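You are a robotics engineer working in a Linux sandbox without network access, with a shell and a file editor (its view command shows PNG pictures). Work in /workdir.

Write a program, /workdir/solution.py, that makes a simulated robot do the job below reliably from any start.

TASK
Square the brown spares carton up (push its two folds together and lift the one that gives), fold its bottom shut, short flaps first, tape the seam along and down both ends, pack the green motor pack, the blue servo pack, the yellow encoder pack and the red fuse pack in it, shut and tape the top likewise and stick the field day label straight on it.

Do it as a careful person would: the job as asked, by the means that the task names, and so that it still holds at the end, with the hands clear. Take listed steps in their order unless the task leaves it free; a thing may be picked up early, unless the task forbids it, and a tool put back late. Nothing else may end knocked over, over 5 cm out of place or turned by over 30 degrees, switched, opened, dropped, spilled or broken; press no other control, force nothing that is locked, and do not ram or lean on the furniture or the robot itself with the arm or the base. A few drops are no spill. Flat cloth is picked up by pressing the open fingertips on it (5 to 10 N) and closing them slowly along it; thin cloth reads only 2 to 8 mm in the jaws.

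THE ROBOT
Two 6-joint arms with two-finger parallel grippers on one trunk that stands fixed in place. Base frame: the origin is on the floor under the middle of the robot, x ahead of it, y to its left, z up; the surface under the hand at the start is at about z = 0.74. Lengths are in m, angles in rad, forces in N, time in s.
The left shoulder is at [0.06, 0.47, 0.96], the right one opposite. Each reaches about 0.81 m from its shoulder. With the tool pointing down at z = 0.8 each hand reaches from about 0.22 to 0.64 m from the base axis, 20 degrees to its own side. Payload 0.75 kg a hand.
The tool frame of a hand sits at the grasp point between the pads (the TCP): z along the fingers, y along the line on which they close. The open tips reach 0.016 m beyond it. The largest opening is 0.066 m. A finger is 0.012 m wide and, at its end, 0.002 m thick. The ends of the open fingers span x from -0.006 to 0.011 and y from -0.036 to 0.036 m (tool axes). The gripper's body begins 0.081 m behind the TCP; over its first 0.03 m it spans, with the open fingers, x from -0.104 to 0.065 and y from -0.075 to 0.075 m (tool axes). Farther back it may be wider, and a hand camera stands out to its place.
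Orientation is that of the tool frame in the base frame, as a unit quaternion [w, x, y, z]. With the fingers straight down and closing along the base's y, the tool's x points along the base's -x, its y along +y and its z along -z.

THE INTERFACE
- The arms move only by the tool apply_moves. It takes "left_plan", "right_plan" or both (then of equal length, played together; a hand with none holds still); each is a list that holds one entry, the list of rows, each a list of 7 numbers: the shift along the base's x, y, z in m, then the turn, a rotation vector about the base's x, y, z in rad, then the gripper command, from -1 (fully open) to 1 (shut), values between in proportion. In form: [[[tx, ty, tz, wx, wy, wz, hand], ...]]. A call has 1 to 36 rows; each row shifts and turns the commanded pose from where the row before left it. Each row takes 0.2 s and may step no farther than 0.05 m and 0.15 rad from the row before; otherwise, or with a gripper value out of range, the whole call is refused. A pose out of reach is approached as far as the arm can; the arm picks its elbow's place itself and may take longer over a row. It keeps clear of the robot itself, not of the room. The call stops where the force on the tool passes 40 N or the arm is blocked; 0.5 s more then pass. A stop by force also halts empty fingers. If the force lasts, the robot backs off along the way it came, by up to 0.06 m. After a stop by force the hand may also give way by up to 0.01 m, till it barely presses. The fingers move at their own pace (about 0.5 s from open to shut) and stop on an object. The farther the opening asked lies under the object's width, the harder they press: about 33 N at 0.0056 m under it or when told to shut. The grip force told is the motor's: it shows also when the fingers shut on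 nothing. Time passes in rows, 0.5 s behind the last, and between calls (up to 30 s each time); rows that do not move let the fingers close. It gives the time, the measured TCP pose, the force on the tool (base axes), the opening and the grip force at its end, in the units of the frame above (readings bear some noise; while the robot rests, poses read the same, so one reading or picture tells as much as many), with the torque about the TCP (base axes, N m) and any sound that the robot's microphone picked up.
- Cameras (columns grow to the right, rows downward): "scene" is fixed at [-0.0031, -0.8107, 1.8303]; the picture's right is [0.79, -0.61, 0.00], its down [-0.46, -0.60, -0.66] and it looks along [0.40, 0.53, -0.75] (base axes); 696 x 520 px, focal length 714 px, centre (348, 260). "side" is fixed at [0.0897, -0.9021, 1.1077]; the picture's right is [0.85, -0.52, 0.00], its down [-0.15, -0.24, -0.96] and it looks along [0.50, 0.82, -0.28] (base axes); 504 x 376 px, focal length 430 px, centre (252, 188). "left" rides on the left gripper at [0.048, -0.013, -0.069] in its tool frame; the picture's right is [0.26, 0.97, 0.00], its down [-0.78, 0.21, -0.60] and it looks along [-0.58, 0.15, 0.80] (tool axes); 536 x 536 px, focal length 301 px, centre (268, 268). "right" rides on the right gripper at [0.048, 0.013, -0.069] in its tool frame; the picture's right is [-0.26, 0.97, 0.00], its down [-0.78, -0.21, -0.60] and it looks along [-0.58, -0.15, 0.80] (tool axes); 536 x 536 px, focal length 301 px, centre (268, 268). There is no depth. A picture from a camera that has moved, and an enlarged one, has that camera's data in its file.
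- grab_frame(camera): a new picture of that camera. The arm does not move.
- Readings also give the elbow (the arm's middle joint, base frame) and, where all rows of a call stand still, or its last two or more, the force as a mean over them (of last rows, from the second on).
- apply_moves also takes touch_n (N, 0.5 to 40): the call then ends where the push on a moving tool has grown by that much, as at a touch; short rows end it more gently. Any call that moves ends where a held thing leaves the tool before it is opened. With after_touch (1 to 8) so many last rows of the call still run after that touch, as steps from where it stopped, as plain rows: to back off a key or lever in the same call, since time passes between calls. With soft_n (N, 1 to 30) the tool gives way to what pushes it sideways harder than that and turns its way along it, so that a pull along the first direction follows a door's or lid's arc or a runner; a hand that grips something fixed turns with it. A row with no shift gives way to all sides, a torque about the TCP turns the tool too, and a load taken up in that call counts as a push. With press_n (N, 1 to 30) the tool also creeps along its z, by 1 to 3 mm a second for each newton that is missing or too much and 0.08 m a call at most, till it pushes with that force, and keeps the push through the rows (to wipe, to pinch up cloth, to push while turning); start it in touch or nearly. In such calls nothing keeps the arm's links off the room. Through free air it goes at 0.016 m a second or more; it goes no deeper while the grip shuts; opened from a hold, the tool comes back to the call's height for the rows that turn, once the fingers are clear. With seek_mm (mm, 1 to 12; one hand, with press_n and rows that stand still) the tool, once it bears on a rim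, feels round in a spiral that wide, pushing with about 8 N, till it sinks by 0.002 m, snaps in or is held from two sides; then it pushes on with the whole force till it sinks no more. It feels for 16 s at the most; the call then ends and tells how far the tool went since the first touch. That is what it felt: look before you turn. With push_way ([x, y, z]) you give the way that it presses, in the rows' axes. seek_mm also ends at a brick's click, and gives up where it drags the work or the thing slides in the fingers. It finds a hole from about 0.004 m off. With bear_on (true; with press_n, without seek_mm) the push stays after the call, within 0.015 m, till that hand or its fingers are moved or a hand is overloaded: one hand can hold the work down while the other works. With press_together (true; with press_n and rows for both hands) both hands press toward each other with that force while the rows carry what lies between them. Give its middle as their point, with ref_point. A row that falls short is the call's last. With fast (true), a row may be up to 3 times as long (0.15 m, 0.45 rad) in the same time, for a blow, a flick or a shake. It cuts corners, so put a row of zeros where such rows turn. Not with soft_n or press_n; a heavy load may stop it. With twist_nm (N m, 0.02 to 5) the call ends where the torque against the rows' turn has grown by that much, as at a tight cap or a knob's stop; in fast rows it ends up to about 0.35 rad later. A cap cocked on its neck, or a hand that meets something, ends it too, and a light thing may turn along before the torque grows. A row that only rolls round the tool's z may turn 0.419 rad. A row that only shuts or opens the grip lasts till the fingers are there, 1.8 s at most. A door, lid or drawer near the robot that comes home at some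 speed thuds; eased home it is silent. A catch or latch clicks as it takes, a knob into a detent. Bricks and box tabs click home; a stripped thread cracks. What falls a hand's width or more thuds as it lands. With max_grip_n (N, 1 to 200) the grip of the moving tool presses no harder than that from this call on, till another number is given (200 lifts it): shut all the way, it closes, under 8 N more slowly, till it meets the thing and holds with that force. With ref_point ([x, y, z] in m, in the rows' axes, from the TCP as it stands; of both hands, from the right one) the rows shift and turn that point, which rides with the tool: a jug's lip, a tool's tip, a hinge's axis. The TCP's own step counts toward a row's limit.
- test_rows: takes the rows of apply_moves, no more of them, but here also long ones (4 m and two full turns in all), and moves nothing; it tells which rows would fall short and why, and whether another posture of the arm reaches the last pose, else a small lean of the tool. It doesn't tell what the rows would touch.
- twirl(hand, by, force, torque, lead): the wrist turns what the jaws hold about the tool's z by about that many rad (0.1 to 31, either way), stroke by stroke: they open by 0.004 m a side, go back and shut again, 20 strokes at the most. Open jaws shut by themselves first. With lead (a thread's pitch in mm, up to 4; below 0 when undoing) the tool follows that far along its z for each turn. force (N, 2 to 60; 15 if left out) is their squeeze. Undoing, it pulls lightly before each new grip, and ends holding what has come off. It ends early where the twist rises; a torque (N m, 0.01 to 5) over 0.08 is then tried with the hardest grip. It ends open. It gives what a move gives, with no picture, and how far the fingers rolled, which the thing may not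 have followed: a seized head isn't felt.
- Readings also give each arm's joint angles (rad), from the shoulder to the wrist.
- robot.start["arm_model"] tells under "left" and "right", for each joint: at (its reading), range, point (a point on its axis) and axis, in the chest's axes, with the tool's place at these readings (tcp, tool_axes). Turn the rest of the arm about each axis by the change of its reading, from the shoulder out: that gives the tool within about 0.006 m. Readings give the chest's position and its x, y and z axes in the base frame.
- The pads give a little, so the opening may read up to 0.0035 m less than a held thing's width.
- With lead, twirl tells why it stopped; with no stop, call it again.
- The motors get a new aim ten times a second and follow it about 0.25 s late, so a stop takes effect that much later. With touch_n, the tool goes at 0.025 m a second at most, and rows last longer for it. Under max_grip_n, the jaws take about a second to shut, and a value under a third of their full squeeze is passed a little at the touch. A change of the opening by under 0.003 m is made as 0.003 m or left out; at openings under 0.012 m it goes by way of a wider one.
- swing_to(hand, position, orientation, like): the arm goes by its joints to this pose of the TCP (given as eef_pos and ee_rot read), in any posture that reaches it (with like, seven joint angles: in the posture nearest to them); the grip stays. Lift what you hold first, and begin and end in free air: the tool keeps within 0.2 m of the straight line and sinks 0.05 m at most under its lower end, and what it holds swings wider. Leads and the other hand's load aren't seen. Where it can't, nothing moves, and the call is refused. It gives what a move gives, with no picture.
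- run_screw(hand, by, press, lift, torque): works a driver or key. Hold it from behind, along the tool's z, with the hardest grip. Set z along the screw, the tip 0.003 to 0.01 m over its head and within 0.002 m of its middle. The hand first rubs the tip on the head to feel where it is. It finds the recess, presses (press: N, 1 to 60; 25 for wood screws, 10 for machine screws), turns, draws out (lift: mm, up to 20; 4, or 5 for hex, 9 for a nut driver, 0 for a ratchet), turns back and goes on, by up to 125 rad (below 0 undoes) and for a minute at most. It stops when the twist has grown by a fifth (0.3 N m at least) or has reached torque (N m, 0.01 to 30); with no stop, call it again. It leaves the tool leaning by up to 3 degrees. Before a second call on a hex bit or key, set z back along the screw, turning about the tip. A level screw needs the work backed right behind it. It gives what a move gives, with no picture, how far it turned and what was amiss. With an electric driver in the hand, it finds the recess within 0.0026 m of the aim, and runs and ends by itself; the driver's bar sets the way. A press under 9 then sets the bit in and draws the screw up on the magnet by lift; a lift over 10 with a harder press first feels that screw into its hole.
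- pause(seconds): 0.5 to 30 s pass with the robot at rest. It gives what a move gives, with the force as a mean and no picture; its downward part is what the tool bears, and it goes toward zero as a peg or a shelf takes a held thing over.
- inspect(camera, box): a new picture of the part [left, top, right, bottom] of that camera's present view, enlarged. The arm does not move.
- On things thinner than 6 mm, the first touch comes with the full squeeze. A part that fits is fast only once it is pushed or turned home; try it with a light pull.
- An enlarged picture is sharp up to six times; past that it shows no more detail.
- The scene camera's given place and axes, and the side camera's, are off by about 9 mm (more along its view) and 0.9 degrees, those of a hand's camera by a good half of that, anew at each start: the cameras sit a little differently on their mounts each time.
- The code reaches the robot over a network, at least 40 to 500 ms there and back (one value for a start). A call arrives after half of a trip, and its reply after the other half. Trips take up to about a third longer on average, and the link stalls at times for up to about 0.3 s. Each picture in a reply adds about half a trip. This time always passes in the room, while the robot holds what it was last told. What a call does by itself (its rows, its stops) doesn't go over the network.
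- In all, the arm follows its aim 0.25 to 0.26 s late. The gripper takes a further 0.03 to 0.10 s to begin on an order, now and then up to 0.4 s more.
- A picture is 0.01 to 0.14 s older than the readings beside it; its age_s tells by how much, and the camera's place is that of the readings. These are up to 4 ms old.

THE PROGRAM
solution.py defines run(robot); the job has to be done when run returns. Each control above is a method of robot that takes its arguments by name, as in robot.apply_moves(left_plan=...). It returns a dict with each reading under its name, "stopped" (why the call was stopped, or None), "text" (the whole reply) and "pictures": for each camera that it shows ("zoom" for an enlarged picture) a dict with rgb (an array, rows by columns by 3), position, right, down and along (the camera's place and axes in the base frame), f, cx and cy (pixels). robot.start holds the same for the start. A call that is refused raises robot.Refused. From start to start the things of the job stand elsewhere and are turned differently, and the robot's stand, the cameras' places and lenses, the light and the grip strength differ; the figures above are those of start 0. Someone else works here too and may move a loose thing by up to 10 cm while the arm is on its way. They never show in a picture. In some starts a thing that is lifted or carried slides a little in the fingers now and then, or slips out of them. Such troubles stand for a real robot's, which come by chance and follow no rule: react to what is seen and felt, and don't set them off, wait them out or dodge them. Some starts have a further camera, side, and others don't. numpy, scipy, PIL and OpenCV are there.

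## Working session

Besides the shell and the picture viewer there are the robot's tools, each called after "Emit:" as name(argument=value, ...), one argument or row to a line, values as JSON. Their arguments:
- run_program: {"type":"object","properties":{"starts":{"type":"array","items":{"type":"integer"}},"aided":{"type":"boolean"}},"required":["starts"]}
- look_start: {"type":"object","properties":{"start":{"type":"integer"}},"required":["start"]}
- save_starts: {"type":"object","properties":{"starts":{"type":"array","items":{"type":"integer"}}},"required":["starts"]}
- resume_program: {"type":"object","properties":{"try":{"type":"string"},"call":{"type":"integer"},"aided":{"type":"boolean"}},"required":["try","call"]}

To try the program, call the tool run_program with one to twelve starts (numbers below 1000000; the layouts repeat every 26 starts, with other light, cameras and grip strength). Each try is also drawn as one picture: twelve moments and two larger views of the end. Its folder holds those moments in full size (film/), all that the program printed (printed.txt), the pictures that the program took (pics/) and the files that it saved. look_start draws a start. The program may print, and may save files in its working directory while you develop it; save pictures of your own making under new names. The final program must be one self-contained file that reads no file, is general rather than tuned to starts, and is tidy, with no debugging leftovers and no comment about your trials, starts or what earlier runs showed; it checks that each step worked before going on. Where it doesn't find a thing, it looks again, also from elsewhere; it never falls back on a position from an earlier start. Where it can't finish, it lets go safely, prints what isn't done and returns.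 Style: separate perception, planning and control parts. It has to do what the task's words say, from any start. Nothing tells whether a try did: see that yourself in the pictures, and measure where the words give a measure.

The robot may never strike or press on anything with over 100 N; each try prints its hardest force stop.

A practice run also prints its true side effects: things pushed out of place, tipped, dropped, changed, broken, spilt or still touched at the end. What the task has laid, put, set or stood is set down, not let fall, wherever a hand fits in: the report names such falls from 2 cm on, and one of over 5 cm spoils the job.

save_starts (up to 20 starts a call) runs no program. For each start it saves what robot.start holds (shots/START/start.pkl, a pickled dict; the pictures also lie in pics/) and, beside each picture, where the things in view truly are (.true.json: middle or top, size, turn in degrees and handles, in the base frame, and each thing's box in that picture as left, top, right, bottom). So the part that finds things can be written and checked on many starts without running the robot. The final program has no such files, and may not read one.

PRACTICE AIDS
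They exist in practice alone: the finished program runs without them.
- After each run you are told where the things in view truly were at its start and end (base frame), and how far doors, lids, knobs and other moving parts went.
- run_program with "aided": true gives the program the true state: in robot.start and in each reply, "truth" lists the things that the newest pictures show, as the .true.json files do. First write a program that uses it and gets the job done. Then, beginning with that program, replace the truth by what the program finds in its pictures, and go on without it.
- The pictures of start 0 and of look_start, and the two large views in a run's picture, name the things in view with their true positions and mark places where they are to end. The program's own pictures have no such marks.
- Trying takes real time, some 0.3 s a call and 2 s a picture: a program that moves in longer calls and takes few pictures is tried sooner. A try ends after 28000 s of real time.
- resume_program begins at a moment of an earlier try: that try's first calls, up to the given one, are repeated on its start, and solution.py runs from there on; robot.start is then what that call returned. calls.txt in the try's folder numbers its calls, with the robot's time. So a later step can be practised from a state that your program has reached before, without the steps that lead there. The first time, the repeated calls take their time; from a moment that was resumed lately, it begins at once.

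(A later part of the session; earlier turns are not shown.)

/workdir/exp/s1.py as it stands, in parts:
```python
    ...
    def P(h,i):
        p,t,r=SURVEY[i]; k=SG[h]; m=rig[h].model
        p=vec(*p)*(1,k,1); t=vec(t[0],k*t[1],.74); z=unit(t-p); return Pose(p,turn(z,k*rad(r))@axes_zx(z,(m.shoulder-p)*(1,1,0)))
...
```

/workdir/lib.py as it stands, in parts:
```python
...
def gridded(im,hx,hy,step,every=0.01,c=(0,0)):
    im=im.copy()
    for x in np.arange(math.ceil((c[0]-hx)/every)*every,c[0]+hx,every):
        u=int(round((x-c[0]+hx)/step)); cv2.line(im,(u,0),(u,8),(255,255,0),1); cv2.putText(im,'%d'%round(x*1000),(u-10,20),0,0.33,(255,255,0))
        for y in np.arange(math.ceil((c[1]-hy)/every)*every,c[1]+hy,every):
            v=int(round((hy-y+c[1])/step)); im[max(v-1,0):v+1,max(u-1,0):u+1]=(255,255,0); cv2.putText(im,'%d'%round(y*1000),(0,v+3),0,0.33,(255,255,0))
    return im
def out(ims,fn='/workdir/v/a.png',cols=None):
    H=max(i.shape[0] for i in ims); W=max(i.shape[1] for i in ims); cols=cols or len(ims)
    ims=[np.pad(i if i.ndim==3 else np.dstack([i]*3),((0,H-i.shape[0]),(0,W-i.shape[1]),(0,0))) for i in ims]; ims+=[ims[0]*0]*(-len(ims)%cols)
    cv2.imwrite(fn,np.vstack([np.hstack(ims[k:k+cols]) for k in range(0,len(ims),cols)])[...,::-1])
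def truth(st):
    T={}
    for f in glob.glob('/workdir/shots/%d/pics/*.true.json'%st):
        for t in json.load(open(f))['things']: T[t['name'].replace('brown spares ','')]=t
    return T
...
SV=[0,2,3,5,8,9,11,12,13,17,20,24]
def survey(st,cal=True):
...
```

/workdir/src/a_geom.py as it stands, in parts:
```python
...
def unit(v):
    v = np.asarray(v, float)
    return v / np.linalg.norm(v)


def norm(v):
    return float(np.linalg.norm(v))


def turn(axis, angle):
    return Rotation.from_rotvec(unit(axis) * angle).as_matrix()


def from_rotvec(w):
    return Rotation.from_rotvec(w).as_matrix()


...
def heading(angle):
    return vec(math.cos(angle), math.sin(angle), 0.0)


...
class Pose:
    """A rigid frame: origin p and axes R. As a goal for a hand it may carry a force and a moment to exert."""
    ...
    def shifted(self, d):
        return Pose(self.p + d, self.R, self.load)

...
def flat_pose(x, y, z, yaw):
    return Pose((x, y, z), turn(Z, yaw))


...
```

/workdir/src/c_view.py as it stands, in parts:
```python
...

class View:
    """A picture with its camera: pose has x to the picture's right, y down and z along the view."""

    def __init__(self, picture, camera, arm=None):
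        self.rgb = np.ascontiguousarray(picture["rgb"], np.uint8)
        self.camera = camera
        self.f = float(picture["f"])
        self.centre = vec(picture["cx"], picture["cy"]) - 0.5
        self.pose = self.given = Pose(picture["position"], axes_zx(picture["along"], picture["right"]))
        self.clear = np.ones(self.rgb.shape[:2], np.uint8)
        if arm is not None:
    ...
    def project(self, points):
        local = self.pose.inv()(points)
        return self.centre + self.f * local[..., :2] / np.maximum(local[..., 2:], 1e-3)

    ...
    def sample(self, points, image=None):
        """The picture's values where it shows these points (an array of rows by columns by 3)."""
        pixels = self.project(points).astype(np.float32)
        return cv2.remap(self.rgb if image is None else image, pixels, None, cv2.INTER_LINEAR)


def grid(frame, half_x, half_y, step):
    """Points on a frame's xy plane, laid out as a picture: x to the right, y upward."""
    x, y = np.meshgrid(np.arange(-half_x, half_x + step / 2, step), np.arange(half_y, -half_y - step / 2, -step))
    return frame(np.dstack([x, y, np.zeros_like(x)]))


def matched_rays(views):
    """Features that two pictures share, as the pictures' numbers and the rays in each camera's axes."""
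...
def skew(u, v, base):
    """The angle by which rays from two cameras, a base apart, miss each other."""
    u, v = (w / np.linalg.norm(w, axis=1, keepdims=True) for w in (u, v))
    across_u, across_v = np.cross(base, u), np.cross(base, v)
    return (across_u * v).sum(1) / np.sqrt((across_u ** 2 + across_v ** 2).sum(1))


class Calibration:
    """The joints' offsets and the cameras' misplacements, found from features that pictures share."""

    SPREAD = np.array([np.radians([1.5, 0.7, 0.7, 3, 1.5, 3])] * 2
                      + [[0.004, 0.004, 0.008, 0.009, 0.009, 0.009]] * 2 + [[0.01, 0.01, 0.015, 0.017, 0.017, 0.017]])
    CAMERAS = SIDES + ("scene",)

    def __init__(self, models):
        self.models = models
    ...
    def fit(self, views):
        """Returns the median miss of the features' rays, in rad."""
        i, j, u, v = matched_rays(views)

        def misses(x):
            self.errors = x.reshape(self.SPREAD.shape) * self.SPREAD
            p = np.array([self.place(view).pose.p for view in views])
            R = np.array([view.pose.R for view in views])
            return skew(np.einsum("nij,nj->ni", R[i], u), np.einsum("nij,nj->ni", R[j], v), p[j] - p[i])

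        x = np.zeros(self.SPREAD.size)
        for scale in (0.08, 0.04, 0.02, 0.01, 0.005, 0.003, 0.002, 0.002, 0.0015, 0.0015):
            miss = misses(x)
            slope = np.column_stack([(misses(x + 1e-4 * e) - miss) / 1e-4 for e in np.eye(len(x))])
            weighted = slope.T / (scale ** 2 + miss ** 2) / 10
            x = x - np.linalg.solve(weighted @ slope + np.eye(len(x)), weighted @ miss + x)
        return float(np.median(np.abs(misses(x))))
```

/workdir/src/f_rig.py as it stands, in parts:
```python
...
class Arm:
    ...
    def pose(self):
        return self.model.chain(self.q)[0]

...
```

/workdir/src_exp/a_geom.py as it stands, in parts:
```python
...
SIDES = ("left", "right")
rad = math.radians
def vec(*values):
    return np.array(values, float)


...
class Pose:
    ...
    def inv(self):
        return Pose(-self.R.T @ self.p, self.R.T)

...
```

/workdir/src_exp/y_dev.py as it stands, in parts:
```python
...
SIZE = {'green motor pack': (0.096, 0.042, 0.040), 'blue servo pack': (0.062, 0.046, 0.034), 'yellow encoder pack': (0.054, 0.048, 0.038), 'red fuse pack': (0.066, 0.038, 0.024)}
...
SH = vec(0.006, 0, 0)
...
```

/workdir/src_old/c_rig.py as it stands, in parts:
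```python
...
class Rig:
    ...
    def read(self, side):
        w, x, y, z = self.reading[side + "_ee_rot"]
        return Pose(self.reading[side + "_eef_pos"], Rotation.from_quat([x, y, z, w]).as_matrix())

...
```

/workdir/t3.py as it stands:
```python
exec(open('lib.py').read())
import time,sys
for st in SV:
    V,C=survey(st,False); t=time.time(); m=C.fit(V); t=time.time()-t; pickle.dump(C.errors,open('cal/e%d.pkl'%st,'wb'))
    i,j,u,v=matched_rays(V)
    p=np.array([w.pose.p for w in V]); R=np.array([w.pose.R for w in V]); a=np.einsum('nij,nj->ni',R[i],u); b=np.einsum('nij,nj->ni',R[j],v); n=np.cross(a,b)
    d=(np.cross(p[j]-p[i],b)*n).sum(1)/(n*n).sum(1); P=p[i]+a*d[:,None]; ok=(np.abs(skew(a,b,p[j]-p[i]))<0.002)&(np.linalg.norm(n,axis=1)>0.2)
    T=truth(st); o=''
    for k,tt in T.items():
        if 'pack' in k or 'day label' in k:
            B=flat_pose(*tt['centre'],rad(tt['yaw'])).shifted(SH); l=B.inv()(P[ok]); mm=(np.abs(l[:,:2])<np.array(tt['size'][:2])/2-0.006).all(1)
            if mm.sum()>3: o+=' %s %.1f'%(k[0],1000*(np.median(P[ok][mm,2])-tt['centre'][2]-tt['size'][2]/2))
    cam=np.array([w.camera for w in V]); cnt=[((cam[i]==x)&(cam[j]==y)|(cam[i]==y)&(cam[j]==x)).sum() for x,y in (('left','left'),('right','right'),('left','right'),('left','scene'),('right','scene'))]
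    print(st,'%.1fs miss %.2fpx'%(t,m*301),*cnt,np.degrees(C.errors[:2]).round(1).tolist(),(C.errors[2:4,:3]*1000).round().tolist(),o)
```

View /workdir/v/a.png

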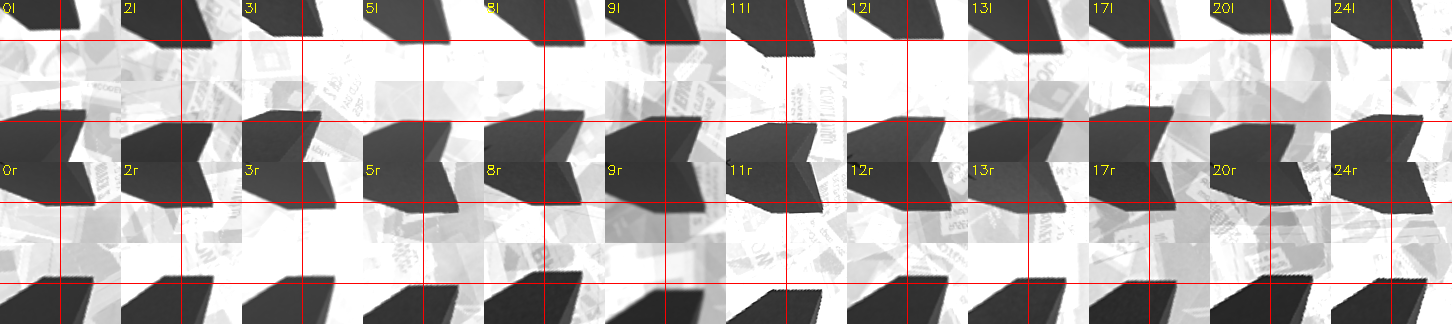

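```bash
cd /workdir && python3 - <<'E'
s=open('src/c_view.py').read()
s=s.replace('''class Calibration:''','''def tip_rays(views):
    """Rays to the corners of the open fingers, which stay dark through all pictures of their camera."""
    first = views[0]
    bright = np.sort([view.rgb.mean(2, dtype=np.float32) for view in views], 0)[-3:].mean(0)
    tool = first.pose * first.mount.inv()
    rays = []
    for corner in TIP_CORNERS:
        points = grid(Pose(corner), 0.012, 0.012, 0.0001)
        patch = first.sample(tool(points), bright)
        dark = points[patch < np.percentile(patch, [5, 60]).mean()]
        rays.append(first.mount.inv()(dark[np.argmax(dark[:, 0] - np.abs(dark[:, 1]))]))
    return np.array(rays)


class Calibration:''')
s=s.replace('''

class View:''','''TIP_CORNERS = np.array([(0.0082, 0.0331, 0.016), (0.0082, -0.0331, 0.016)])  # of the open fingers


class View:''',1)
s=s.replace('''        i, j, u, v = matched_rays(views)
''','''        i, j, u, v = matched_rays(views)
        own = [[view for view in views if view.camera == side] for side in SIDES]
        tips = [(mine[0].mount, tip_rays(mine)) for mine in own]
''')
s=s.replace('''            return skew(np.einsum("nij,nj->ni", R[i], u), np.einsum("nij,nj->ni", R[j], v), p[j] - p[i])
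''','''            parts = [skew(np.einsum("nij,nj->ni", R[i], u), np.einsum("nij,nj->ni", R[j], v), p[j] - p[i])]
            for (mount, rays), error in zip(tips, self.errors[2:]):
                seen = (mount * Pose(error[:3], from_rotvec(error[3:]))).inv()(TIP_CORNERS)
                parts.append((seen / seen[:, 2:] - rays / rays[:, 2:])[:, :2].ravel())
            return np.concatenate(parts)
''')
s=s.replace('''            weighted = slope.T / (scale ** 2 + miss ** 2) / 10
''','''            trust = np.r_[0.1 / (scale ** 2 + miss[:len(i)] ** 2), 1 / (0.002 ** 2 + (miss[len(i):] / 5) ** 2)]
            weighted = slope.T * trust
''')
open('src/c_view.py','w').write(s)
E
cat > t5.py <<'E'
exec(open('lib.py').read())
A=[]
for st in SV:
    V,C=survey(st); row=[]
    for k,h in enumerate(SIDES):
        W=[View.__new__(View) for v in V if v.camera==h]; W=[v for v in V if v.camera==h]
        r=tip_rays(W); e=C.errors[2+k]; M=W[0].mount
        # rays were made with the placed pose: in camera axes
        Mc=M*Pose(e[:3],from_rotvec(e[3:])); d=r@Mc.R.T; P=Mc.p+d*(0.016-Mc.p[2])/d[:,2:]; row+=list(P[:,:2].ravel()*1000)
    A.append(row)
print(np.round(A,1)); print(np.mean(A,0),np.std(A,0))
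E
python3 t5.py; python3 t3.py
```

```text
[[ 17.9  14.    6.9 -31.7   8.8  33.4   8.4 -32.7]
 [ 30.4  28.2  30.4 -15.1   8.2  33.2   8.2 -32.5]
 [  6.   34.8   5.6 -31.9   8.6  32.9   8.3 -32.6]
 [  7.2  33.3   7.4 -34.    9.   32.1   8.9 -34.3]
 [ 10.   32.8   9.8 -31.9   9.3  33.6   9.5 -31.7]
 [  8.7  33.3   9.  -33.1   9.8  32.2   9.5 -35.4]
 [  7.5  30.7   7.9 -34.3   9.2  31.9   9.  -35.2]
 [  9.2  34.3   9.5 -33.3  10.7  32.4  10.  -32.7]
 [  8.8  31.5   8.8 -33.5   9.2  32.    9.4 -32.9]
 [  6.9  32.7   6.6 -31.1   7.1  32.4   7.2 -33.5]
 [  6.1  35.3   6.8 -34.5  10.2  33.6  10.2 -32.4]
 [  8.3  32.5   8.2 -32.7  10.   31.8   9.2 -33.2]]
[ 10.5734  31.1328   9.7309 -31.4152   9.1646  32.6235   8.9857 -33.2595] [6.6843 5.469  6.3442 5.0418 0.9245 0.6573 0.8077 1.0782]
0 6.1s miss 0.46px 805 1151 688 146 671 [[-1.9, 2.7, -2.6, 5.0, 0.1, -1.5], [-0.5, -0.2, -0.1, 1.4, 0.0, 2.0]] [[3.0, 2.0, -15.0], [-3.0, 1.0, -1.0]]  g -1.0 b -2.1 y -10.2 r 0.2 f -0.4
2 5.2s miss 0.48px 1094 1055 1519 347 66 [[0.2, 0.9, -1.5, 0.6, -0.6, 2.8], [0.5, -1.2, 0.5, -2.4, -1.6, -2.1]] [[0.0, 19.0, -16.0], [1.0, -2.0, 9.0]]  g 13.0 b 13.4 r 9.8 f 13.1
3 5.5s miss 0.34px 355 1291 419 245 436 [[0.8, 0.4, 0.1, -1.3, 0.7, 3.6], [0.3, 0.1, -0.0, -1.4, 3.1, 2.6]] [[1.0, -4.0, 2.0], [-2.0, 3.0, 4.0]]  g 1.7 b -1.3 y -4.2 r -2.6 f -3.3
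5 5.2s miss 0.27px 698 890 469 215 513 [[0.2, -0.2, 0.2, 0.4, -0.6, -0.8], [-0.8, -0.1, 0.0, 2.1, 1.0, -0.4]] [[1.0, 0.0, 6.0], [2.0, -0.0, -3.0]]  g 0.0 b 2.3 y -0.5 r 1.3 f 5.1
8 5.3s miss 0.25px 704 1093 639 147 611 [[0.0, -0.2, -0.3, 2.3, -1.5, 2.9], [-0.0, -0.2, 0.1, -1.7, 0.6, 3.2]] [[-6.0, -3.0, 8.0], [-7.0, 3.0, 4.0]]  g 1.3 b 1.5 y 1.2 r 2.3 f 3.4
9 5.9s miss 0.33px 565 1367 729 384 543 [[0.5, -0.2, 0.4, -3.6, 1.0, -1.3], [2.0, 0.3, -0.5, -3.4, -0.9, 1.4]] [[6.0, 1.0, 0.0], [0.0, 4.0, 2.0]]  g -0.9 b 0.1 y -0.9 r 2.9 f 0.7
11 5.3s miss 0.26px 837 632 1014 836 573 [[0.0, -0.2, -0.2, -0.4, -0.9, 1.4], [-0.7, -0.2, 0.2, 1.4, -0.9, -0.4]] [[-1.0, 2.0, 1.0], [2.0, 1.0, 10.0]]  g 1.7 b 1.6 y 2.1 r 2.5 f 2.9
12 6.3s miss 0.29px 1171 1051 1649 563 414 [[-0.6, -0.0, 0.2, 2.2, -1.8, 1.1], [-0.9, 0.0, -0.1, 1.1, -0.1, -2.8]] [[-1.0, 2.0, 0.0], [-2.0, 5.0, -1.0]]  g -1.2 b -1.3 y -4.6 r -2.5 f -0.5
13 5.1s miss 0.29px 674 599 536 254 413 [[-0.3, 0.4, -0.3, 1.1, -1.7, 3.7], [1.1, 0.5, -0.4, -3.7, -0.9, -1.2]] [[0.0, -2.0, -8.0], [2.0, -0.0, -6.0]]  g -0.2 b -0.6 y -0.9 r -1.0 f -0.8
17 5.3s miss 0.27px 610 946 758 315 458 [[0.7, 0.4, -0.4, -1.7, 0.3, -1.2], [-0.5, -0.1, 0.1, 0.4, 1.2, -3.6]] [[4.0, -2.0, -9.0], [-2.0, -1.0, 7.0]]  g 0.4 b -0.4 y -2.3 r -2.7 f 2.2
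20 5.6s miss 0.44px 907 541 698 272 466 [[0.5, -0.3, 0.5, -2.0, -0.3, 0.4], [1.9, 0.4, -0.3, -4.9, -0.6, 0.3]] [[0.0, -3.0, -10.0], [-2.0, 1.0, -7.0]]  g 2.4 b -0.2 y -0.3 f 0.9
24 5.5s miss 0.25px 639 563 621 211 473 [[-1.3, 0.1, -0.9, 2.0, 1.5, 0.1], [1.0, 0.4, -0.8, -1.8, -1.2, -1.9]] [[5.0, -0.0, -8.0], [1.0, -1.0, -2.0]]  g 2.5 b 2.5 y 2.2 r 3.5 f 3.5
```

```bash
cd /workdir && python3 - <<'E'
s=open('src/c_view.py').read()
s=s.replace('''        points = grid(Pose(corner), 0.012, 0.012, 0.0001)
        patch = first.sample(tool(points), bright)
        dark = points[patch < np.percentile(patch, [5, 60]).mean()]
''','''        points = grid(Pose(corner), 0.022, 0.022, 0.0001)
        dark = points[first.sample(tool(points), bright) < limit]
''')
s=s.replace('''    tool = first.pose * first.mount.inv()
''','''    limit = 0.6 * np.median(bright[first.clear == 0]) + 0.4 * np.median(bright[first.clear == 1])
    tool = first.pose * first.mount.inv()
''')
s=s.replace("(0.0082, 0.0331, 0.016), (0.0082, -0.0331, 0.016)","(0.0085, 0.033, 0.016), (0.0085, -0.033, 0.016)")
open('src/c_view.py','w').write(s)
E
python3 t3.py; python3 t5.py | tail -13
```

```text
0 7.5s miss 0.30px 808 1152 689 146 671 [[-1.7, -0.3, 0.3, 4.9, -0.9, -1.5], [-0.8, 0.1, -0.1, 1.4, -0.0, 2.1]] [[-7.0, -4.0, 10.0], [-3.0, 1.0, -0.0]]  g -0.7 b -1.1 y -2.2 r -2.2 f -3.1
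2 6.0s miss 0.26px 1073 1055 1520 347 66 [[-0.3, -0.4, 0.1, 0.8, -1.3, 0.3], [0.8, -0.6, 0.4, -2.3, -1.7, -2.1]] [[9.0, -6.0, -6.0], [1.0, -3.0, 9.0]]  g 2.3 b 2.8 y 1.6 r 1.4 f 5.3
3 6.4s miss 0.34px 355 1291 419 245 436 [[0.8, 0.3, 0.2, -1.4, 0.7, 3.6], [0.3, 0.0, -0.0, -1.4, 3.1, 2.5]] [[1.0, -4.0, 2.0], [-3.0, 2.0, 5.0]]  g 1.7 b -0.9 y -3.9 r -2.6 f -3.6
5 6.1s miss 0.27px 698 888 469 215 513 [[0.2, -0.2, 0.3, 0.4, -0.6, -0.8], [-0.8, -0.1, 0.1, 2.1, 1.0, -0.3]] [[1.0, 0.0, 6.0], [2.0, -1.0, -3.0]]  g 0.2 b 2.2 y -0.9 r 1.2 f 4.9
8 5.9s miss 0.25px 704 1093 639 147 611 [[0.0, -0.3, -0.3, 2.4, -1.5, 2.9], [-0.0, -0.2, 0.1, -1.7, 0.6, 3.2]] [[-6.0, -3.0, 9.0], [-7.0, 2.0, 4.0]]  g 0.9 b 1.4 y 1.2 r 2.2 f 3.4
9 6.1s miss 0.32px 566 1367 729 384 543 [[0.5, -0.3, 0.5, -3.6, 1.0, -1.2], [2.0, 0.3, -0.5, -3.4, -0.9, 1.5]] [[6.0, 1.0, 1.0], [0.0, 4.0, 2.0]]  g -1.2 b 0.1 y -0.9 r 3.2 f 0.7
11 6.3s miss 0.26px 837 632 1014 836 573 [[0.0, -0.3, -0.2, -0.4, -0.9, 1.5], [-0.7, -0.2, 0.2, 1.4, -0.9, -0.5]] [[-1.0, 2.0, 1.0], [2.0, 0.0, 10.0]]  g 1.4 b 1.1 y 1.8 r 2.4 f 3.0
12 6.4s miss 0.28px 1171 1051 1649 563 414 [[-0.6, -0.0, 0.2, 2.2, -1.8, 1.1], [-0.9, 0.0, -0.1, 1.1, -0.1, -2.8]] [[-1.0, 1.0, 0.0], [-2.0, 4.0, -1.0]]  g -1.5 b -1.4 y -4.6 r -2.5 f -0.6
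13 5.6s miss 0.29px 674 599 536 254 413 [[-0.3, 0.4, -0.3, 1.1, -1.7, 3.6], [1.0, 0.5, -0.4, -3.7, -0.9, -1.3]] [[0.0, -3.0, -8.0], [2.0, -1.0, -6.0]]  g -0.6 b -0.8 y -1.1 r -1.1 f -1.0
17 5.5s miss 0.27px 610 947 758 315 458 [[0.7, 0.4, -0.4, -1.7, 0.3, -1.2], [-0.5, -0.1, 0.2, 0.4, 1.2, -3.5]] [[4.0, -3.0, -9.0], [-2.0, -1.0, 8.0]]  g -0.0 b -0.6 y -3.2 r -2.6 f 2.1
20 6.1s miss 0.45px 907 541 698 272 466 [[0.5, -0.3, 0.5, -2.0, -0.4, 0.4], [1.9, 0.4, -0.3, -4.9, -0.6, 0.4]] [[1.0, -3.0, -10.0], [-2.0, 1.0, -6.0]]  g 2.2 b -0.6 y -0.5 f 1.3
24 5.4s miss 0.25px 639 563 621 211 473 [[-1.3, 0.1, -0.8, 2.0, 1.4, -0.0], [1.0, 0.4, -0.8, -1.8, -1.2, -2.0]] [[5.0, -0.0, -8.0], [1.0, -1.0, -2.0]]  g 2.2 b 2.3 y 1.9 r 3.5 f 3.6
[[  8.3  33.2   8.6 -33.    8.5  33.1   8.5 -33.1]
 [  8.4  32.9   8.5 -33.2   8.5  33.    8.5 -33. ]
 [  8.5  33.    8.5 -33.    8.5  33.    8.5 -33. ]
 [  8.5  33.    8.5 -33.    8.5  33.    8.5 -33.2]
 [  8.5  33.    8.5 -33.    8.5  33.    8.5 -32.9]
 [  8.5  33.    8.5 -33.    8.6  33.    8.6 -33.3]
 [  8.4  32.8   8.4 -33.1   8.5  33.    8.5 -33.1]
 [  8.5  33.2   8.6 -33.1   8.6  33.    8.5 -33. ]
 [  8.5  32.9   8.5 -33.    8.5  32.9   8.5 -33. ]
 [  8.5  32.9   8.5 -32.9   8.5  33.    8.5 -33. ]
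 [  8.4  33.2   8.5 -33.1   8.5  33.    8.5 -33.1]
 [  8.5  32.9   8.5 -33.    8.6  32.9   8.4 -33. ]]
[  8.4615  33.0041   8.5023 -33.0239   8.5353  32.9968   8.5032 -33.0491] [0.0607 0.1211 0.0444 0.0838 0.0456 0.0471 0.0353 0.1155]
```

```bash
cd /workdir && cat >> lib.py <<'E'
def flat_truth(st):
    T=truth(st)['carton inside']; y=rad(T['yaw']); R=turn(Z,y)
    return Pose(vec(T['top'][0],T['top'][1],0.74)+R@vec(0.075,0.045,0)+SH,R)
def pack_truth(st,n):
    t=truth(st).get(n)
    return None if t is None else flat_pose(*t['centre'],rad(t['yaw'])).shifted(SH)
def vis(v,P):
    u=v.project(P); ok=(u>2).all(-1)&(u<np.array(v.rgb.shape[1::-1])-3).all(-1)&(v.pose.inv()(P)[...,2]>0.02); ui=u[ok].round().astype(int); ok2=v.clear[ui[:,1],ui[:,0]]>0
    return v.rgb[ui[ok2,1],ui[ok2,0]].astype(float)
E
cat > t6.py <<'E'
exec(open('lib.py').read())
def ch(c): c=np.median(c,0); return np.log(c[0]/c[1]),np.log(c[2]/c[1]),c[1]
for st in SV:
    V,C=survey(st); F=flat_truth(st)
    A=grid(F,0.15,0.1,0.01).reshape(-1,3)+Z*0.01
    M=grid(flat_pose(0.5,-0.15,0.74,0),0.15,0.35,0.01).reshape(-1,3); l=F.inv()(M); M=M[(np.abs(l[:,0])>0.2)|(np.abs(l[:,1])>0.14)]
    o=''
    for h in ('left','right','scene'):
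        a=[];b=[]
        for v in V:
            if v.camera!=h: continue
            c=vis(v,A); c=c[c[:,0]>c[:,2]*1.2] if len(c) else c
            if len(c)>60: a.append(ch(c))
            c=vis(v,M); c=c[c[:,1]>c[:,0]*1.1] if len(c) else c
            if len(c)>60: b.append(ch(c))
        f=lambda a: '%.2f±%.2f %.2f±%.2f %3.0f±%2.0f'%tuple(np.c_[np.mean(a,0),np.std(a,0)].ravel()) if a else ' '*28
        o+=' |%s c %s m %s'%(h[0],f(a),f(b))
    print(st,o)
E
python3 t6.py
```

```text
0  |l c 0.21±0.00 -0.38±0.01 149± 5 m -0.23±0.01 -0.03±0.01 143± 9 |r c 0.22±0.00 -0.40±0.01 146± 5 m -0.22±0.02 -0.05±0.01 141± 8 |s c 0.25±0.01 -0.38±0.04 100±38 m -0.20±0.01 -0.07±0.00 134± 0
2  |l c 0.20±0.01 -0.36±0.01 137±15 m -0.25±0.02 -0.01±0.00 136± 9 |r c 0.18±0.00 -0.33±0.01 146±10 m -0.27±0.01 0.01±0.00 147± 9 |s c 0.19±0.00 -0.34±0.00 140± 2 m -0.27±0.00 0.01±0.00 132± 1
3  |l c 0.21±0.00 -0.35±0.00 168± 6 m -0.20±0.02 -0.02±0.01 154±12 |r c 0.20±0.00 -0.32±0.00 180±10 m -0.22±0.02 -0.01±0.01 170±12 |s c 0.22±0.00 -0.36±0.00 166± 1 m -0.20±0.00 -0.03±0.00 159± 3
5  |l c 0.23±0.00 -0.34±0.00 175±11 m -0.18±0.01 -0.01±0.00 163± 9 |r c 0.23±0.00 -0.37±0.01 156± 9 m -0.19±0.01 -0.03±0.00 146± 8 |s c 0.24±0.00 -0.36±0.00 164± 1 m -0.17±0.00 -0.04±0.00 158± 2
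8  |l c 0.30±0.00 -0.42±0.01 165± 8 m -0.13±0.01 -0.09±0.01 153± 9 |r c 0.24±0.00 -0.41±0.01 138± 8 m -0.20±0.01 -0.06±0.01 130±10 |s c 0.27±0.00 -0.42±0.00 157± 3 m -0.18±0.00 -0.07±0.00 148± 0
9  |l c 0.23±0.00 -0.36±0.00 147± 6 m -0.20±0.02 -0.02±0.00 139± 8 |r c 0.25±0.00 -0.37±0.00 128± 8 m -0.20±0.02 -0.02±0.00 121± 5 |s c 0.22±0.00 -0.36±0.00 138± 1 m -0.23±0.00 -0.00±0.00 128± 0
11  |l c 0.21±0.00 -0.33±0.01 156± 9 m -0.24±0.01 0.01±0.01 155±10 |r c 0.23±0.00 -0.35±0.01 154± 9 m -0.21±0.01 -0.02±0.00 152± 8 |s c 0.23±0.00 -0.36±0.00 144± 5 m -0.23±0.00 -0.02±0.00 138± 4
12  |l c 0.19±0.00 -0.29±0.01 157±10 m -0.26±0.01 0.05±0.00 155± 8 |r c 0.20±0.00 -0.30±0.01 139± 8 m -0.25±0.01 0.04±0.01 138± 7 |s c 0.19±0.00 -0.28±0.00 158± 2 m -0.25±0.00 0.05±0.00 150± 0
13  |l c 0.25±0.00 -0.38±0.00 151± 9 m -0.18±0.02 -0.05±0.00 144± 7 |r c 0.18±0.00 -0.34±0.00 163± 9 m -0.25±0.01 0.00±0.00 161± 8 |s c 0.25±0.00 -0.37±0.00 151± 2 m -0.19±0.00 -0.03±0.00 147± 1
17  |l c 0.20±0.00 -0.32±0.01 162±10 m -0.23±0.02 0.01±0.00 154±11 |r c 0.21±0.00 -0.34±0.01 137± 7 m -0.23±0.02 0.00±0.01 136± 8 |s c 0.22±0.00 -0.39±0.00 121± 3 m -0.23±0.00 -0.04±0.00 122± 2
20  |l c 0.24±0.01 -0.27±0.00 139±10 m -0.21±0.01 0.07±0.01 135± 8 |r c 0.24±0.00 -0.33±0.00 128± 8 m -0.22±0.01 0.02±0.01 123± 9 |s c 0.25±0.00 -0.32±0.00 142± 4 m -0.21±0.00 0.02±0.00 132± 1
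24  |l c 0.19±0.00 -0.32±0.01 161±10 m -0.25±0.01 0.01±0.00 153± 9 |r c 0.22±0.00 -0.32±0.01 146± 8 m -0.22±0.01 0.01±0.00 142± 6 |s c 0.19±0.00 -0.29±0.01 142± 2 m -0.26±0.01 0.05±0.00 130± 8
```

```bash
cd /workdir && cat > t7.py <<'E'
exec(open('lib.py').read())
ims=[]
for st in (3,12,8,20):
    V,C=survey(st)
    F=flat_pose(0.5,-0.1,0.74,rad(-90)); G=grid(F,0.78,0.33,0.002)
    A=[];
    for v in V:
        if v.camera=='scene': continue
        a=v.sample(G).astype(np.float32); ok=(v.sample(G,v.clear*255)>250)&(v.pose.inv()(G)[...,2]>0.05)
        d=G-v.pose.p; w=(-d[...,2]/np.linalg.norm(d,axis=2))**4*ok; A.append((a,w))
    W=np.array([w for a,w in A]); k=W.argmax(0); im=np.take_along_axis(np.array([a for a,w in A]),k[None,...,None],0)[0]*(W.max(0)>0.02)[...,None]
    ims.append(im.astype(np.uint8))
out(ims,cols=2)
E
python3 t7.py
```

```text
(no output)
```

View /workdir/v/a.png

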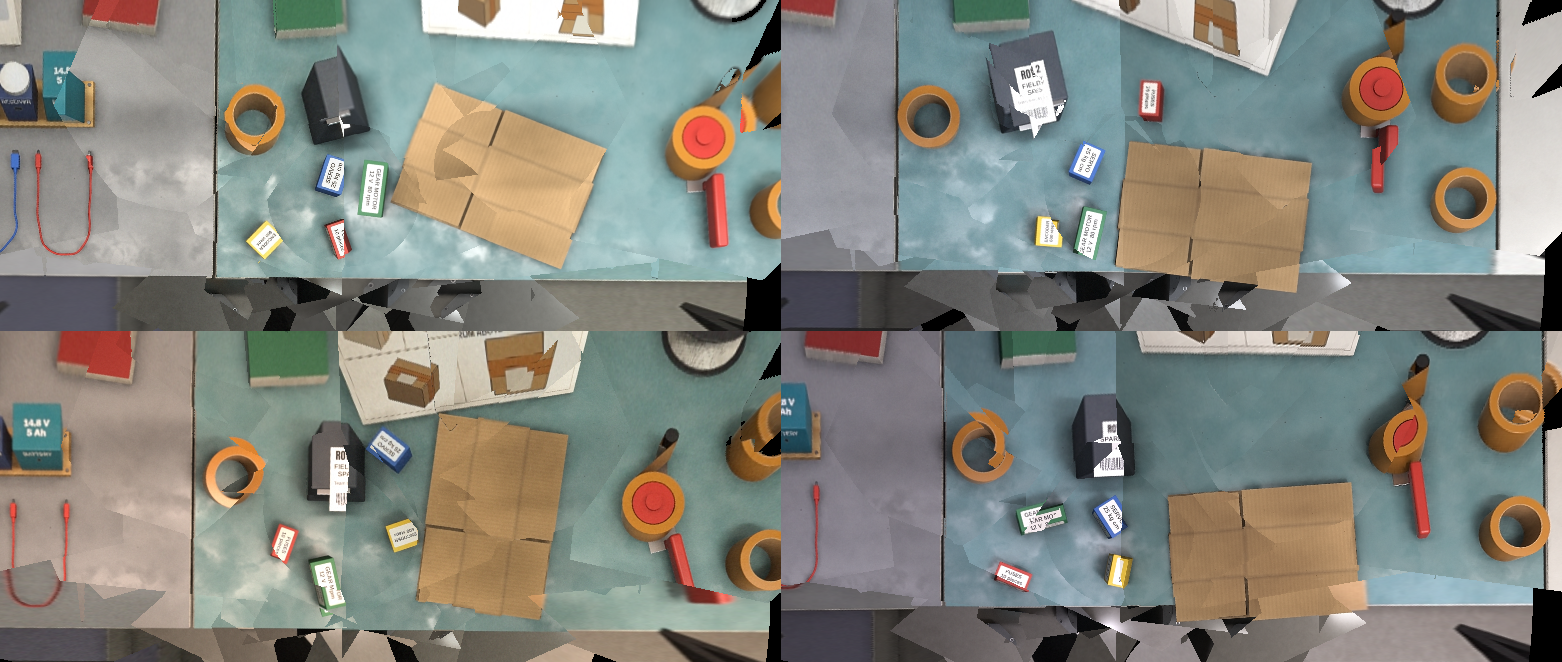

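```bash
cd /workdir && cat > t8.py <<'E'
exec(open('lib.py').read())
from collections import defaultdict
D=defaultdict(list)
for st in SV:
    V,C=survey(st); F=flat_truth(st); T=truth(st)
    for h in SIDES:
        W=[v for v in V if v.camera==h]
        px=np.concatenate([v.rgb[::4,::4][v.clear[::4,::4]>0] for v in W]).astype(float)+2; ab=np.log(px[:,[0,2]]/px[:,[1]]); m=(ab[:,0]<-0.1)&(ab[:,0]>-0.35)&(abs(ab[:,1])<0.15); mat=np.median(ab[m],0); lum=np.median(px[m,1])
        def add(k,P):
            for v in W:
                c=vis(v,P)+2
                if len(c): D[k].append(np.c_[np.log(c[:,[0,2]]/c[:,[1]])-mat+(-0.22,-0.01),c.max(1)/lum])
        add('carton',grid(F,0.15,0.1,0.01).reshape(-1,3)+Z*0.01)
        add('bench',grid(flat_pose(0.42,0.47,.74,0),0.08,0.01,0.005).reshape(-1,3))
        for n in SIZE:
            P=pack_truth(st,n)
            if P is None: continue
            a,b,c=np.array(SIZE[n])/2; add(n,P(np.array([(i*(a-.002),j*(b-.002),c) for i in (-1,1) for j in np.linspace(-1,1,7)]+[(i*(a-.002),j*(b-.002),0) for i in (-1,1) for j in (-1,1)])))
            add('white',P(np.array([(i*(a-.009),j*(b-.007),c) for i in (-1,1) for j in (-1,1)])))
        if 'red tape gun' in T:
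            G=flat_pose(*T['red tape gun']['centre'],rad(T['red tape gun']['yaw'])).shifted(SH); add('handle',G(np.array([(u,-0.018,0.012) for u in np.linspace(-.13,-.06,10)])))
        if 'label feeder' in T:
            G=flat_pose(*T['label feeder']['centre'],rad(T['label feeder']['yaw'])).shifted(SH); add('feeder',G(np.array([(u,v,0) for u in (-.04,.04) for v in (0,.03)])))
        if 'parcel tape roll' in T:
            G=flat_pose(*T['parcel tape roll']['centre'],0).shifted(SH); add('roll',G(np.array([0.046*heading(a)+Z*z for a in range(12) for z in (0.024,0)])))
for k,d in D.items():
    d=np.concatenate(d); print(k,len(d),[np.percentile(d[:,i],[10,30,50,70,90]).round(2).tolist() for i in range(3)])
for st in range(26):
    T=truth(st)
    for k in T:
        if 'gun' in k or 'feeder' in k: print(st,k,T[k]['centre'],T[k]['size'],T[k]['yaw'],T[k].get('handles'))
E
python3 t8.py
```

```text
carton 86668 [[0.18, 0.19, 0.2, 0.21, 0.22], [-0.36, -0.35, -0.34, -0.33, -0.32], [1.14, 1.23, 1.29, 1.34, 1.43]]
bench 15416 [[-0.01, -0.0, 0.0, 0.01, 0.02], [-0.02, -0.01, -0.01, -0.0, 0.0], [0.94, 0.99, 1.03, 1.06, 1.11]]
green motor pack 2803 [[-0.59, -0.48, -0.34, -0.21, -0.03], [-0.39, -0.33, -0.22, -0.05, -0.01], [0.49, 0.86, 0.97, 1.07, 1.57]]
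white 2645 [[-0.42, -0.17, -0.01, 0.03, 0.26], [-0.55, -0.14, -0.05, -0.01, 0.37], [0.95, 1.22, 1.53, 1.67, 1.79]]
blue servo pack 3477 [[-0.44, -0.34, -0.24, -0.17, -0.01], [-0.02, 0.02, 0.16, 0.39, 0.47], [0.61, 0.91, 1.12, 1.3, 1.66]]
yellow encoder pack 2647 [[-0.17, -0.02, 0.03, 0.1, 0.16], [-1.04, -0.65, -0.35, -0.08, -0.01], [0.7, 0.97, 1.33, 1.61, 1.74]]
red fuse pack 2971 [[-0.19, 0.03, 0.36, 0.72, 0.89], [-0.14, -0.1, -0.06, -0.03, -0.01], [0.66, 0.99, 1.19, 1.43, 1.66]]
feeder 162 [[-0.11, -0.06, -0.02, -0.0, 0.02], [-0.05, -0.02, 0.02, 0.04, 0.06], [0.31, 0.46, 0.71, 1.66, 1.75]]
handle 40 [[0.54, 0.59, 0.67, 0.83, 0.85], [-0.16, -0.12, -0.09, -0.08, -0.05], [1.46, 1.52, 1.54, 1.56, 1.6]]
roll 615 [[0.26, 0.34, 0.38, 0.41, 0.42], [-0.93, -0.86, -0.73, -0.57, -0.38], [0.65, 0.88, 1.22, 1.32, 1.42]]
0 label feeder [0.617, 0.076, 0.777] [0.12, 0.118, 0.075] -91.0 None
1 label feeder [0.68, 0.133, 0.777] [0.12, 0.118, 0.075] -95.0 None
6 label feeder [0.601, -0.007, 0.777] [0.12, 0.118, 0.075] -91.0 None
8 red tape gun [0.433, -0.629, 0.769] [0.307, 0.125, 0.058] 15.0 [[0.347, -0.67, 0.769]]
11 label feeder [0.616, 0.08, 0.777] [0.12, 0.118, 0.075] -87.0 None
12 label feeder [0.619, 0.195, 0.777] [0.12, 0.118, 0.075] -77.0 None
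```

```bash
cd /workdir && cat > t9.py <<'E'
exec(open('lib.py').read())
ims=[]
for st,c,y in ((8,(0.433,-0.629),15),(11,(0.501,-0.483),0),(12,(0.593,-0.497),-1)):
    V,C=survey(st); G=flat_pose(*c,0.769,rad(y)).shifted(SH)
    W=sorted([v for v in V if len(vis(v,grid(G,0.15,0.06,0.02).reshape(-1,3)))>70],key=lambda v:-unit(v.pose.p-G.p)[2])
    print(st,[(v.camera,G.inv()(v.pose.p).round(2)) for v in W])
    for v,z in ((W[0],0.027),(W[0],0.016)):
        ims.append(gridded(v.sample(grid(G*Pose((0,0,z)),0.17,0.08,0.00045)),0.17,0.08,0.00045,0.02))
out(ims,cols=2)
E
python3 t9.py
```

```text
8 [('right', array([-0.12,  0.12,  0.37])), ('left', array([0.08, 0.81, 0.39])), ('left', array([0.32, 1.05, 0.3 ])), ('left', array([0.07, 0.99, 0.22]))]
11 [('right', array([-0.2 , -0.06,  0.36])), ('right', array([-0.19,  0.13,  0.37])), ('right', array([-0.33,  0.14,  0.31])), ('scene', array([-0.52,  0.89,  0.74])), ('scene', array([-0.52,  0.89,  0.74])), ('right', array([-0.09,  0.38,  0.26])), ('left', array([-0.2 ,  0.67,  0.39])), ('left', array([-0.25,  0.83,  0.23]))]
12 [('right', array([-0.1 ,  0.16,  0.32])), ('right', array([-0.3 , -0.05,  0.37])), ('right', array([-0.43,  0.13,  0.32])), ('right', array([-0.2 ,  0.39,  0.27])), ('left', array([-0.3 ,  0.68,  0.39])), ('scene', array([-0.09,  1.19,  0.62])), ('scene', array([-0.09,  1.19,  0.62])), ('left', array([-0.36,  0.84,  0.22]))]
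```

View /workdir/v/a.png

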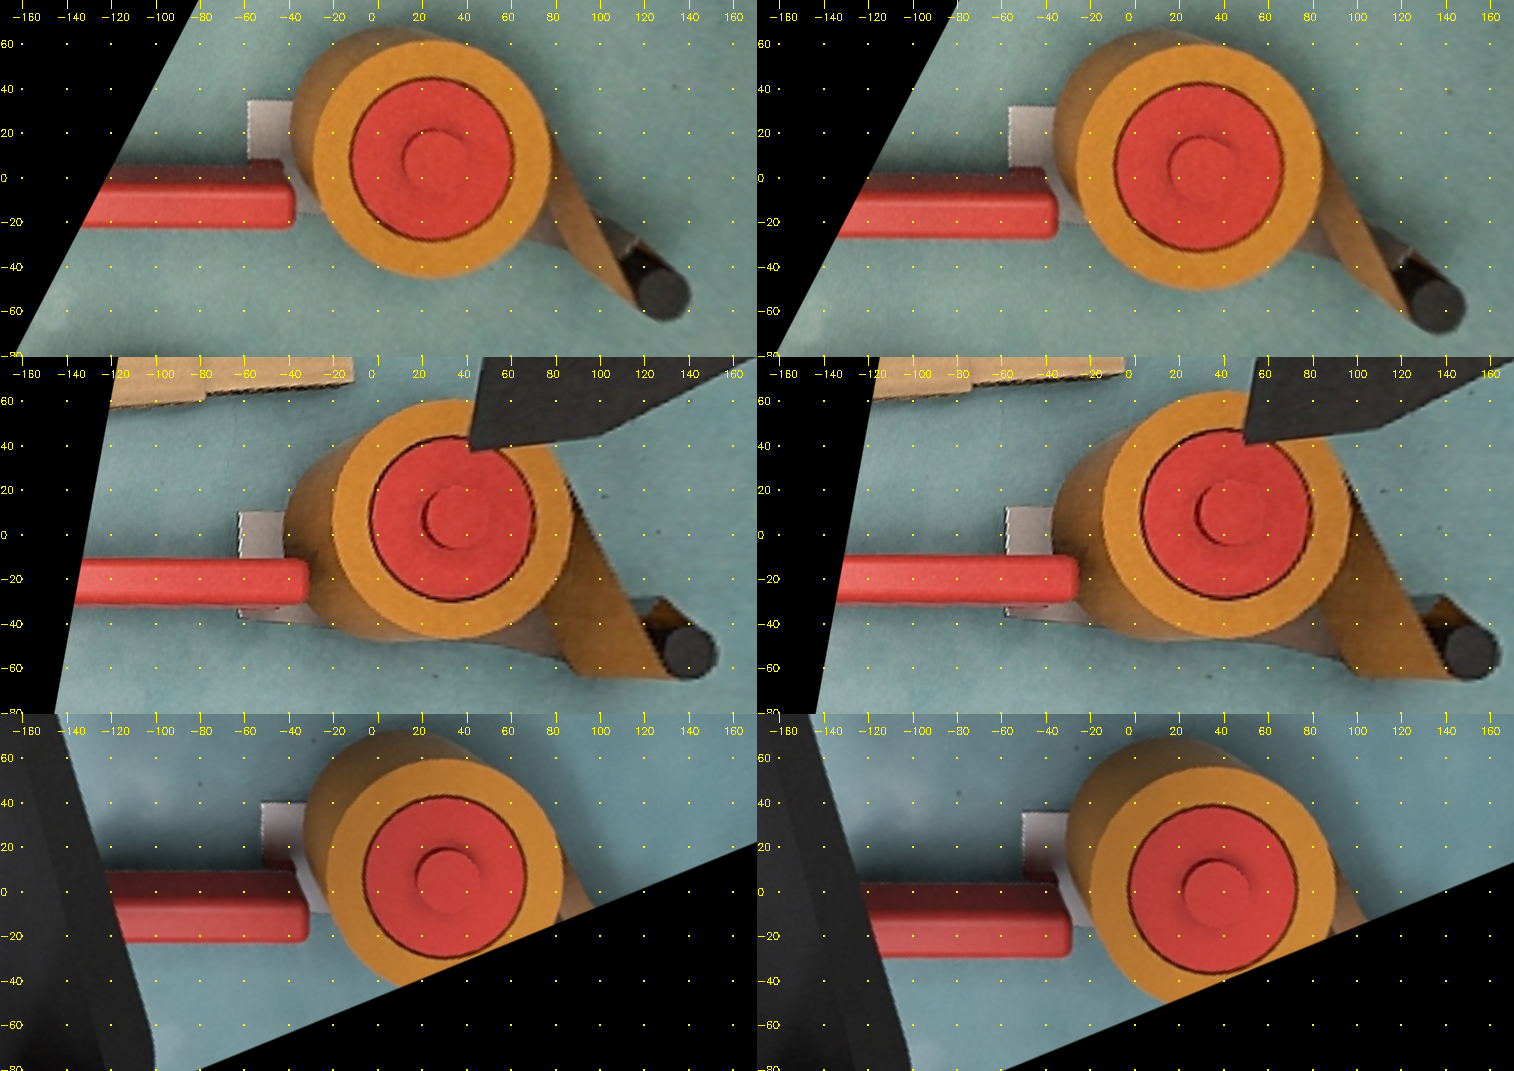

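```bash
cd /workdir && ls runs/046*/pics/*right.png runs/048*/pics/*right.png runs/049*/pics/*t.png | tail -30 | tr '\n' ' '; python3 - <<'E'
exec(open('lib.py').read())
a=sorted(glob.glob('runs/046*/pics/*right.png')); b=sorted(glob.glob('runs/048*/pics/*t.png')); c=sorted(glob.glob('runs/049*/pics/*t.png')); d=sorted(glob.glob('runs/055*/pics/*right.png'))
out([cv2.imread(f)[...,::-1] for f in (a[1],a[-1],b[-1],c[-1],d[-1],b[3])],cols=3)
E
```

```text
runs/046_start25/pics/264_right.png runs/046_start25/pics/267_right.png runs/046_start25/pics/269_right.png runs/046_start25/pics/271_right.png runs/046_start25/pics/278_right.png runs/046_start25/pics/281_right.png runs/048_start25/pics/287_right.png runs/048_start25/pics/289_right.png runs/048_start25/pics/291_right.png runs/048_start25/pics/293_right.png runs/048_start25/pics/296_right.png runs/048_start25/pics/298_right.png runs/048_start25/pics/300_right.png runs/048_start25/pics/302_right.png runs/048_start25/pics/305_right.png runs/049_start25/pics/308_left.png runs/049_start25/pics/317_right.png runs/049_start25/pics/319_right.png runs/049_start25/pics/322_right.png runs/049_start25/pics/325_left.png 
```

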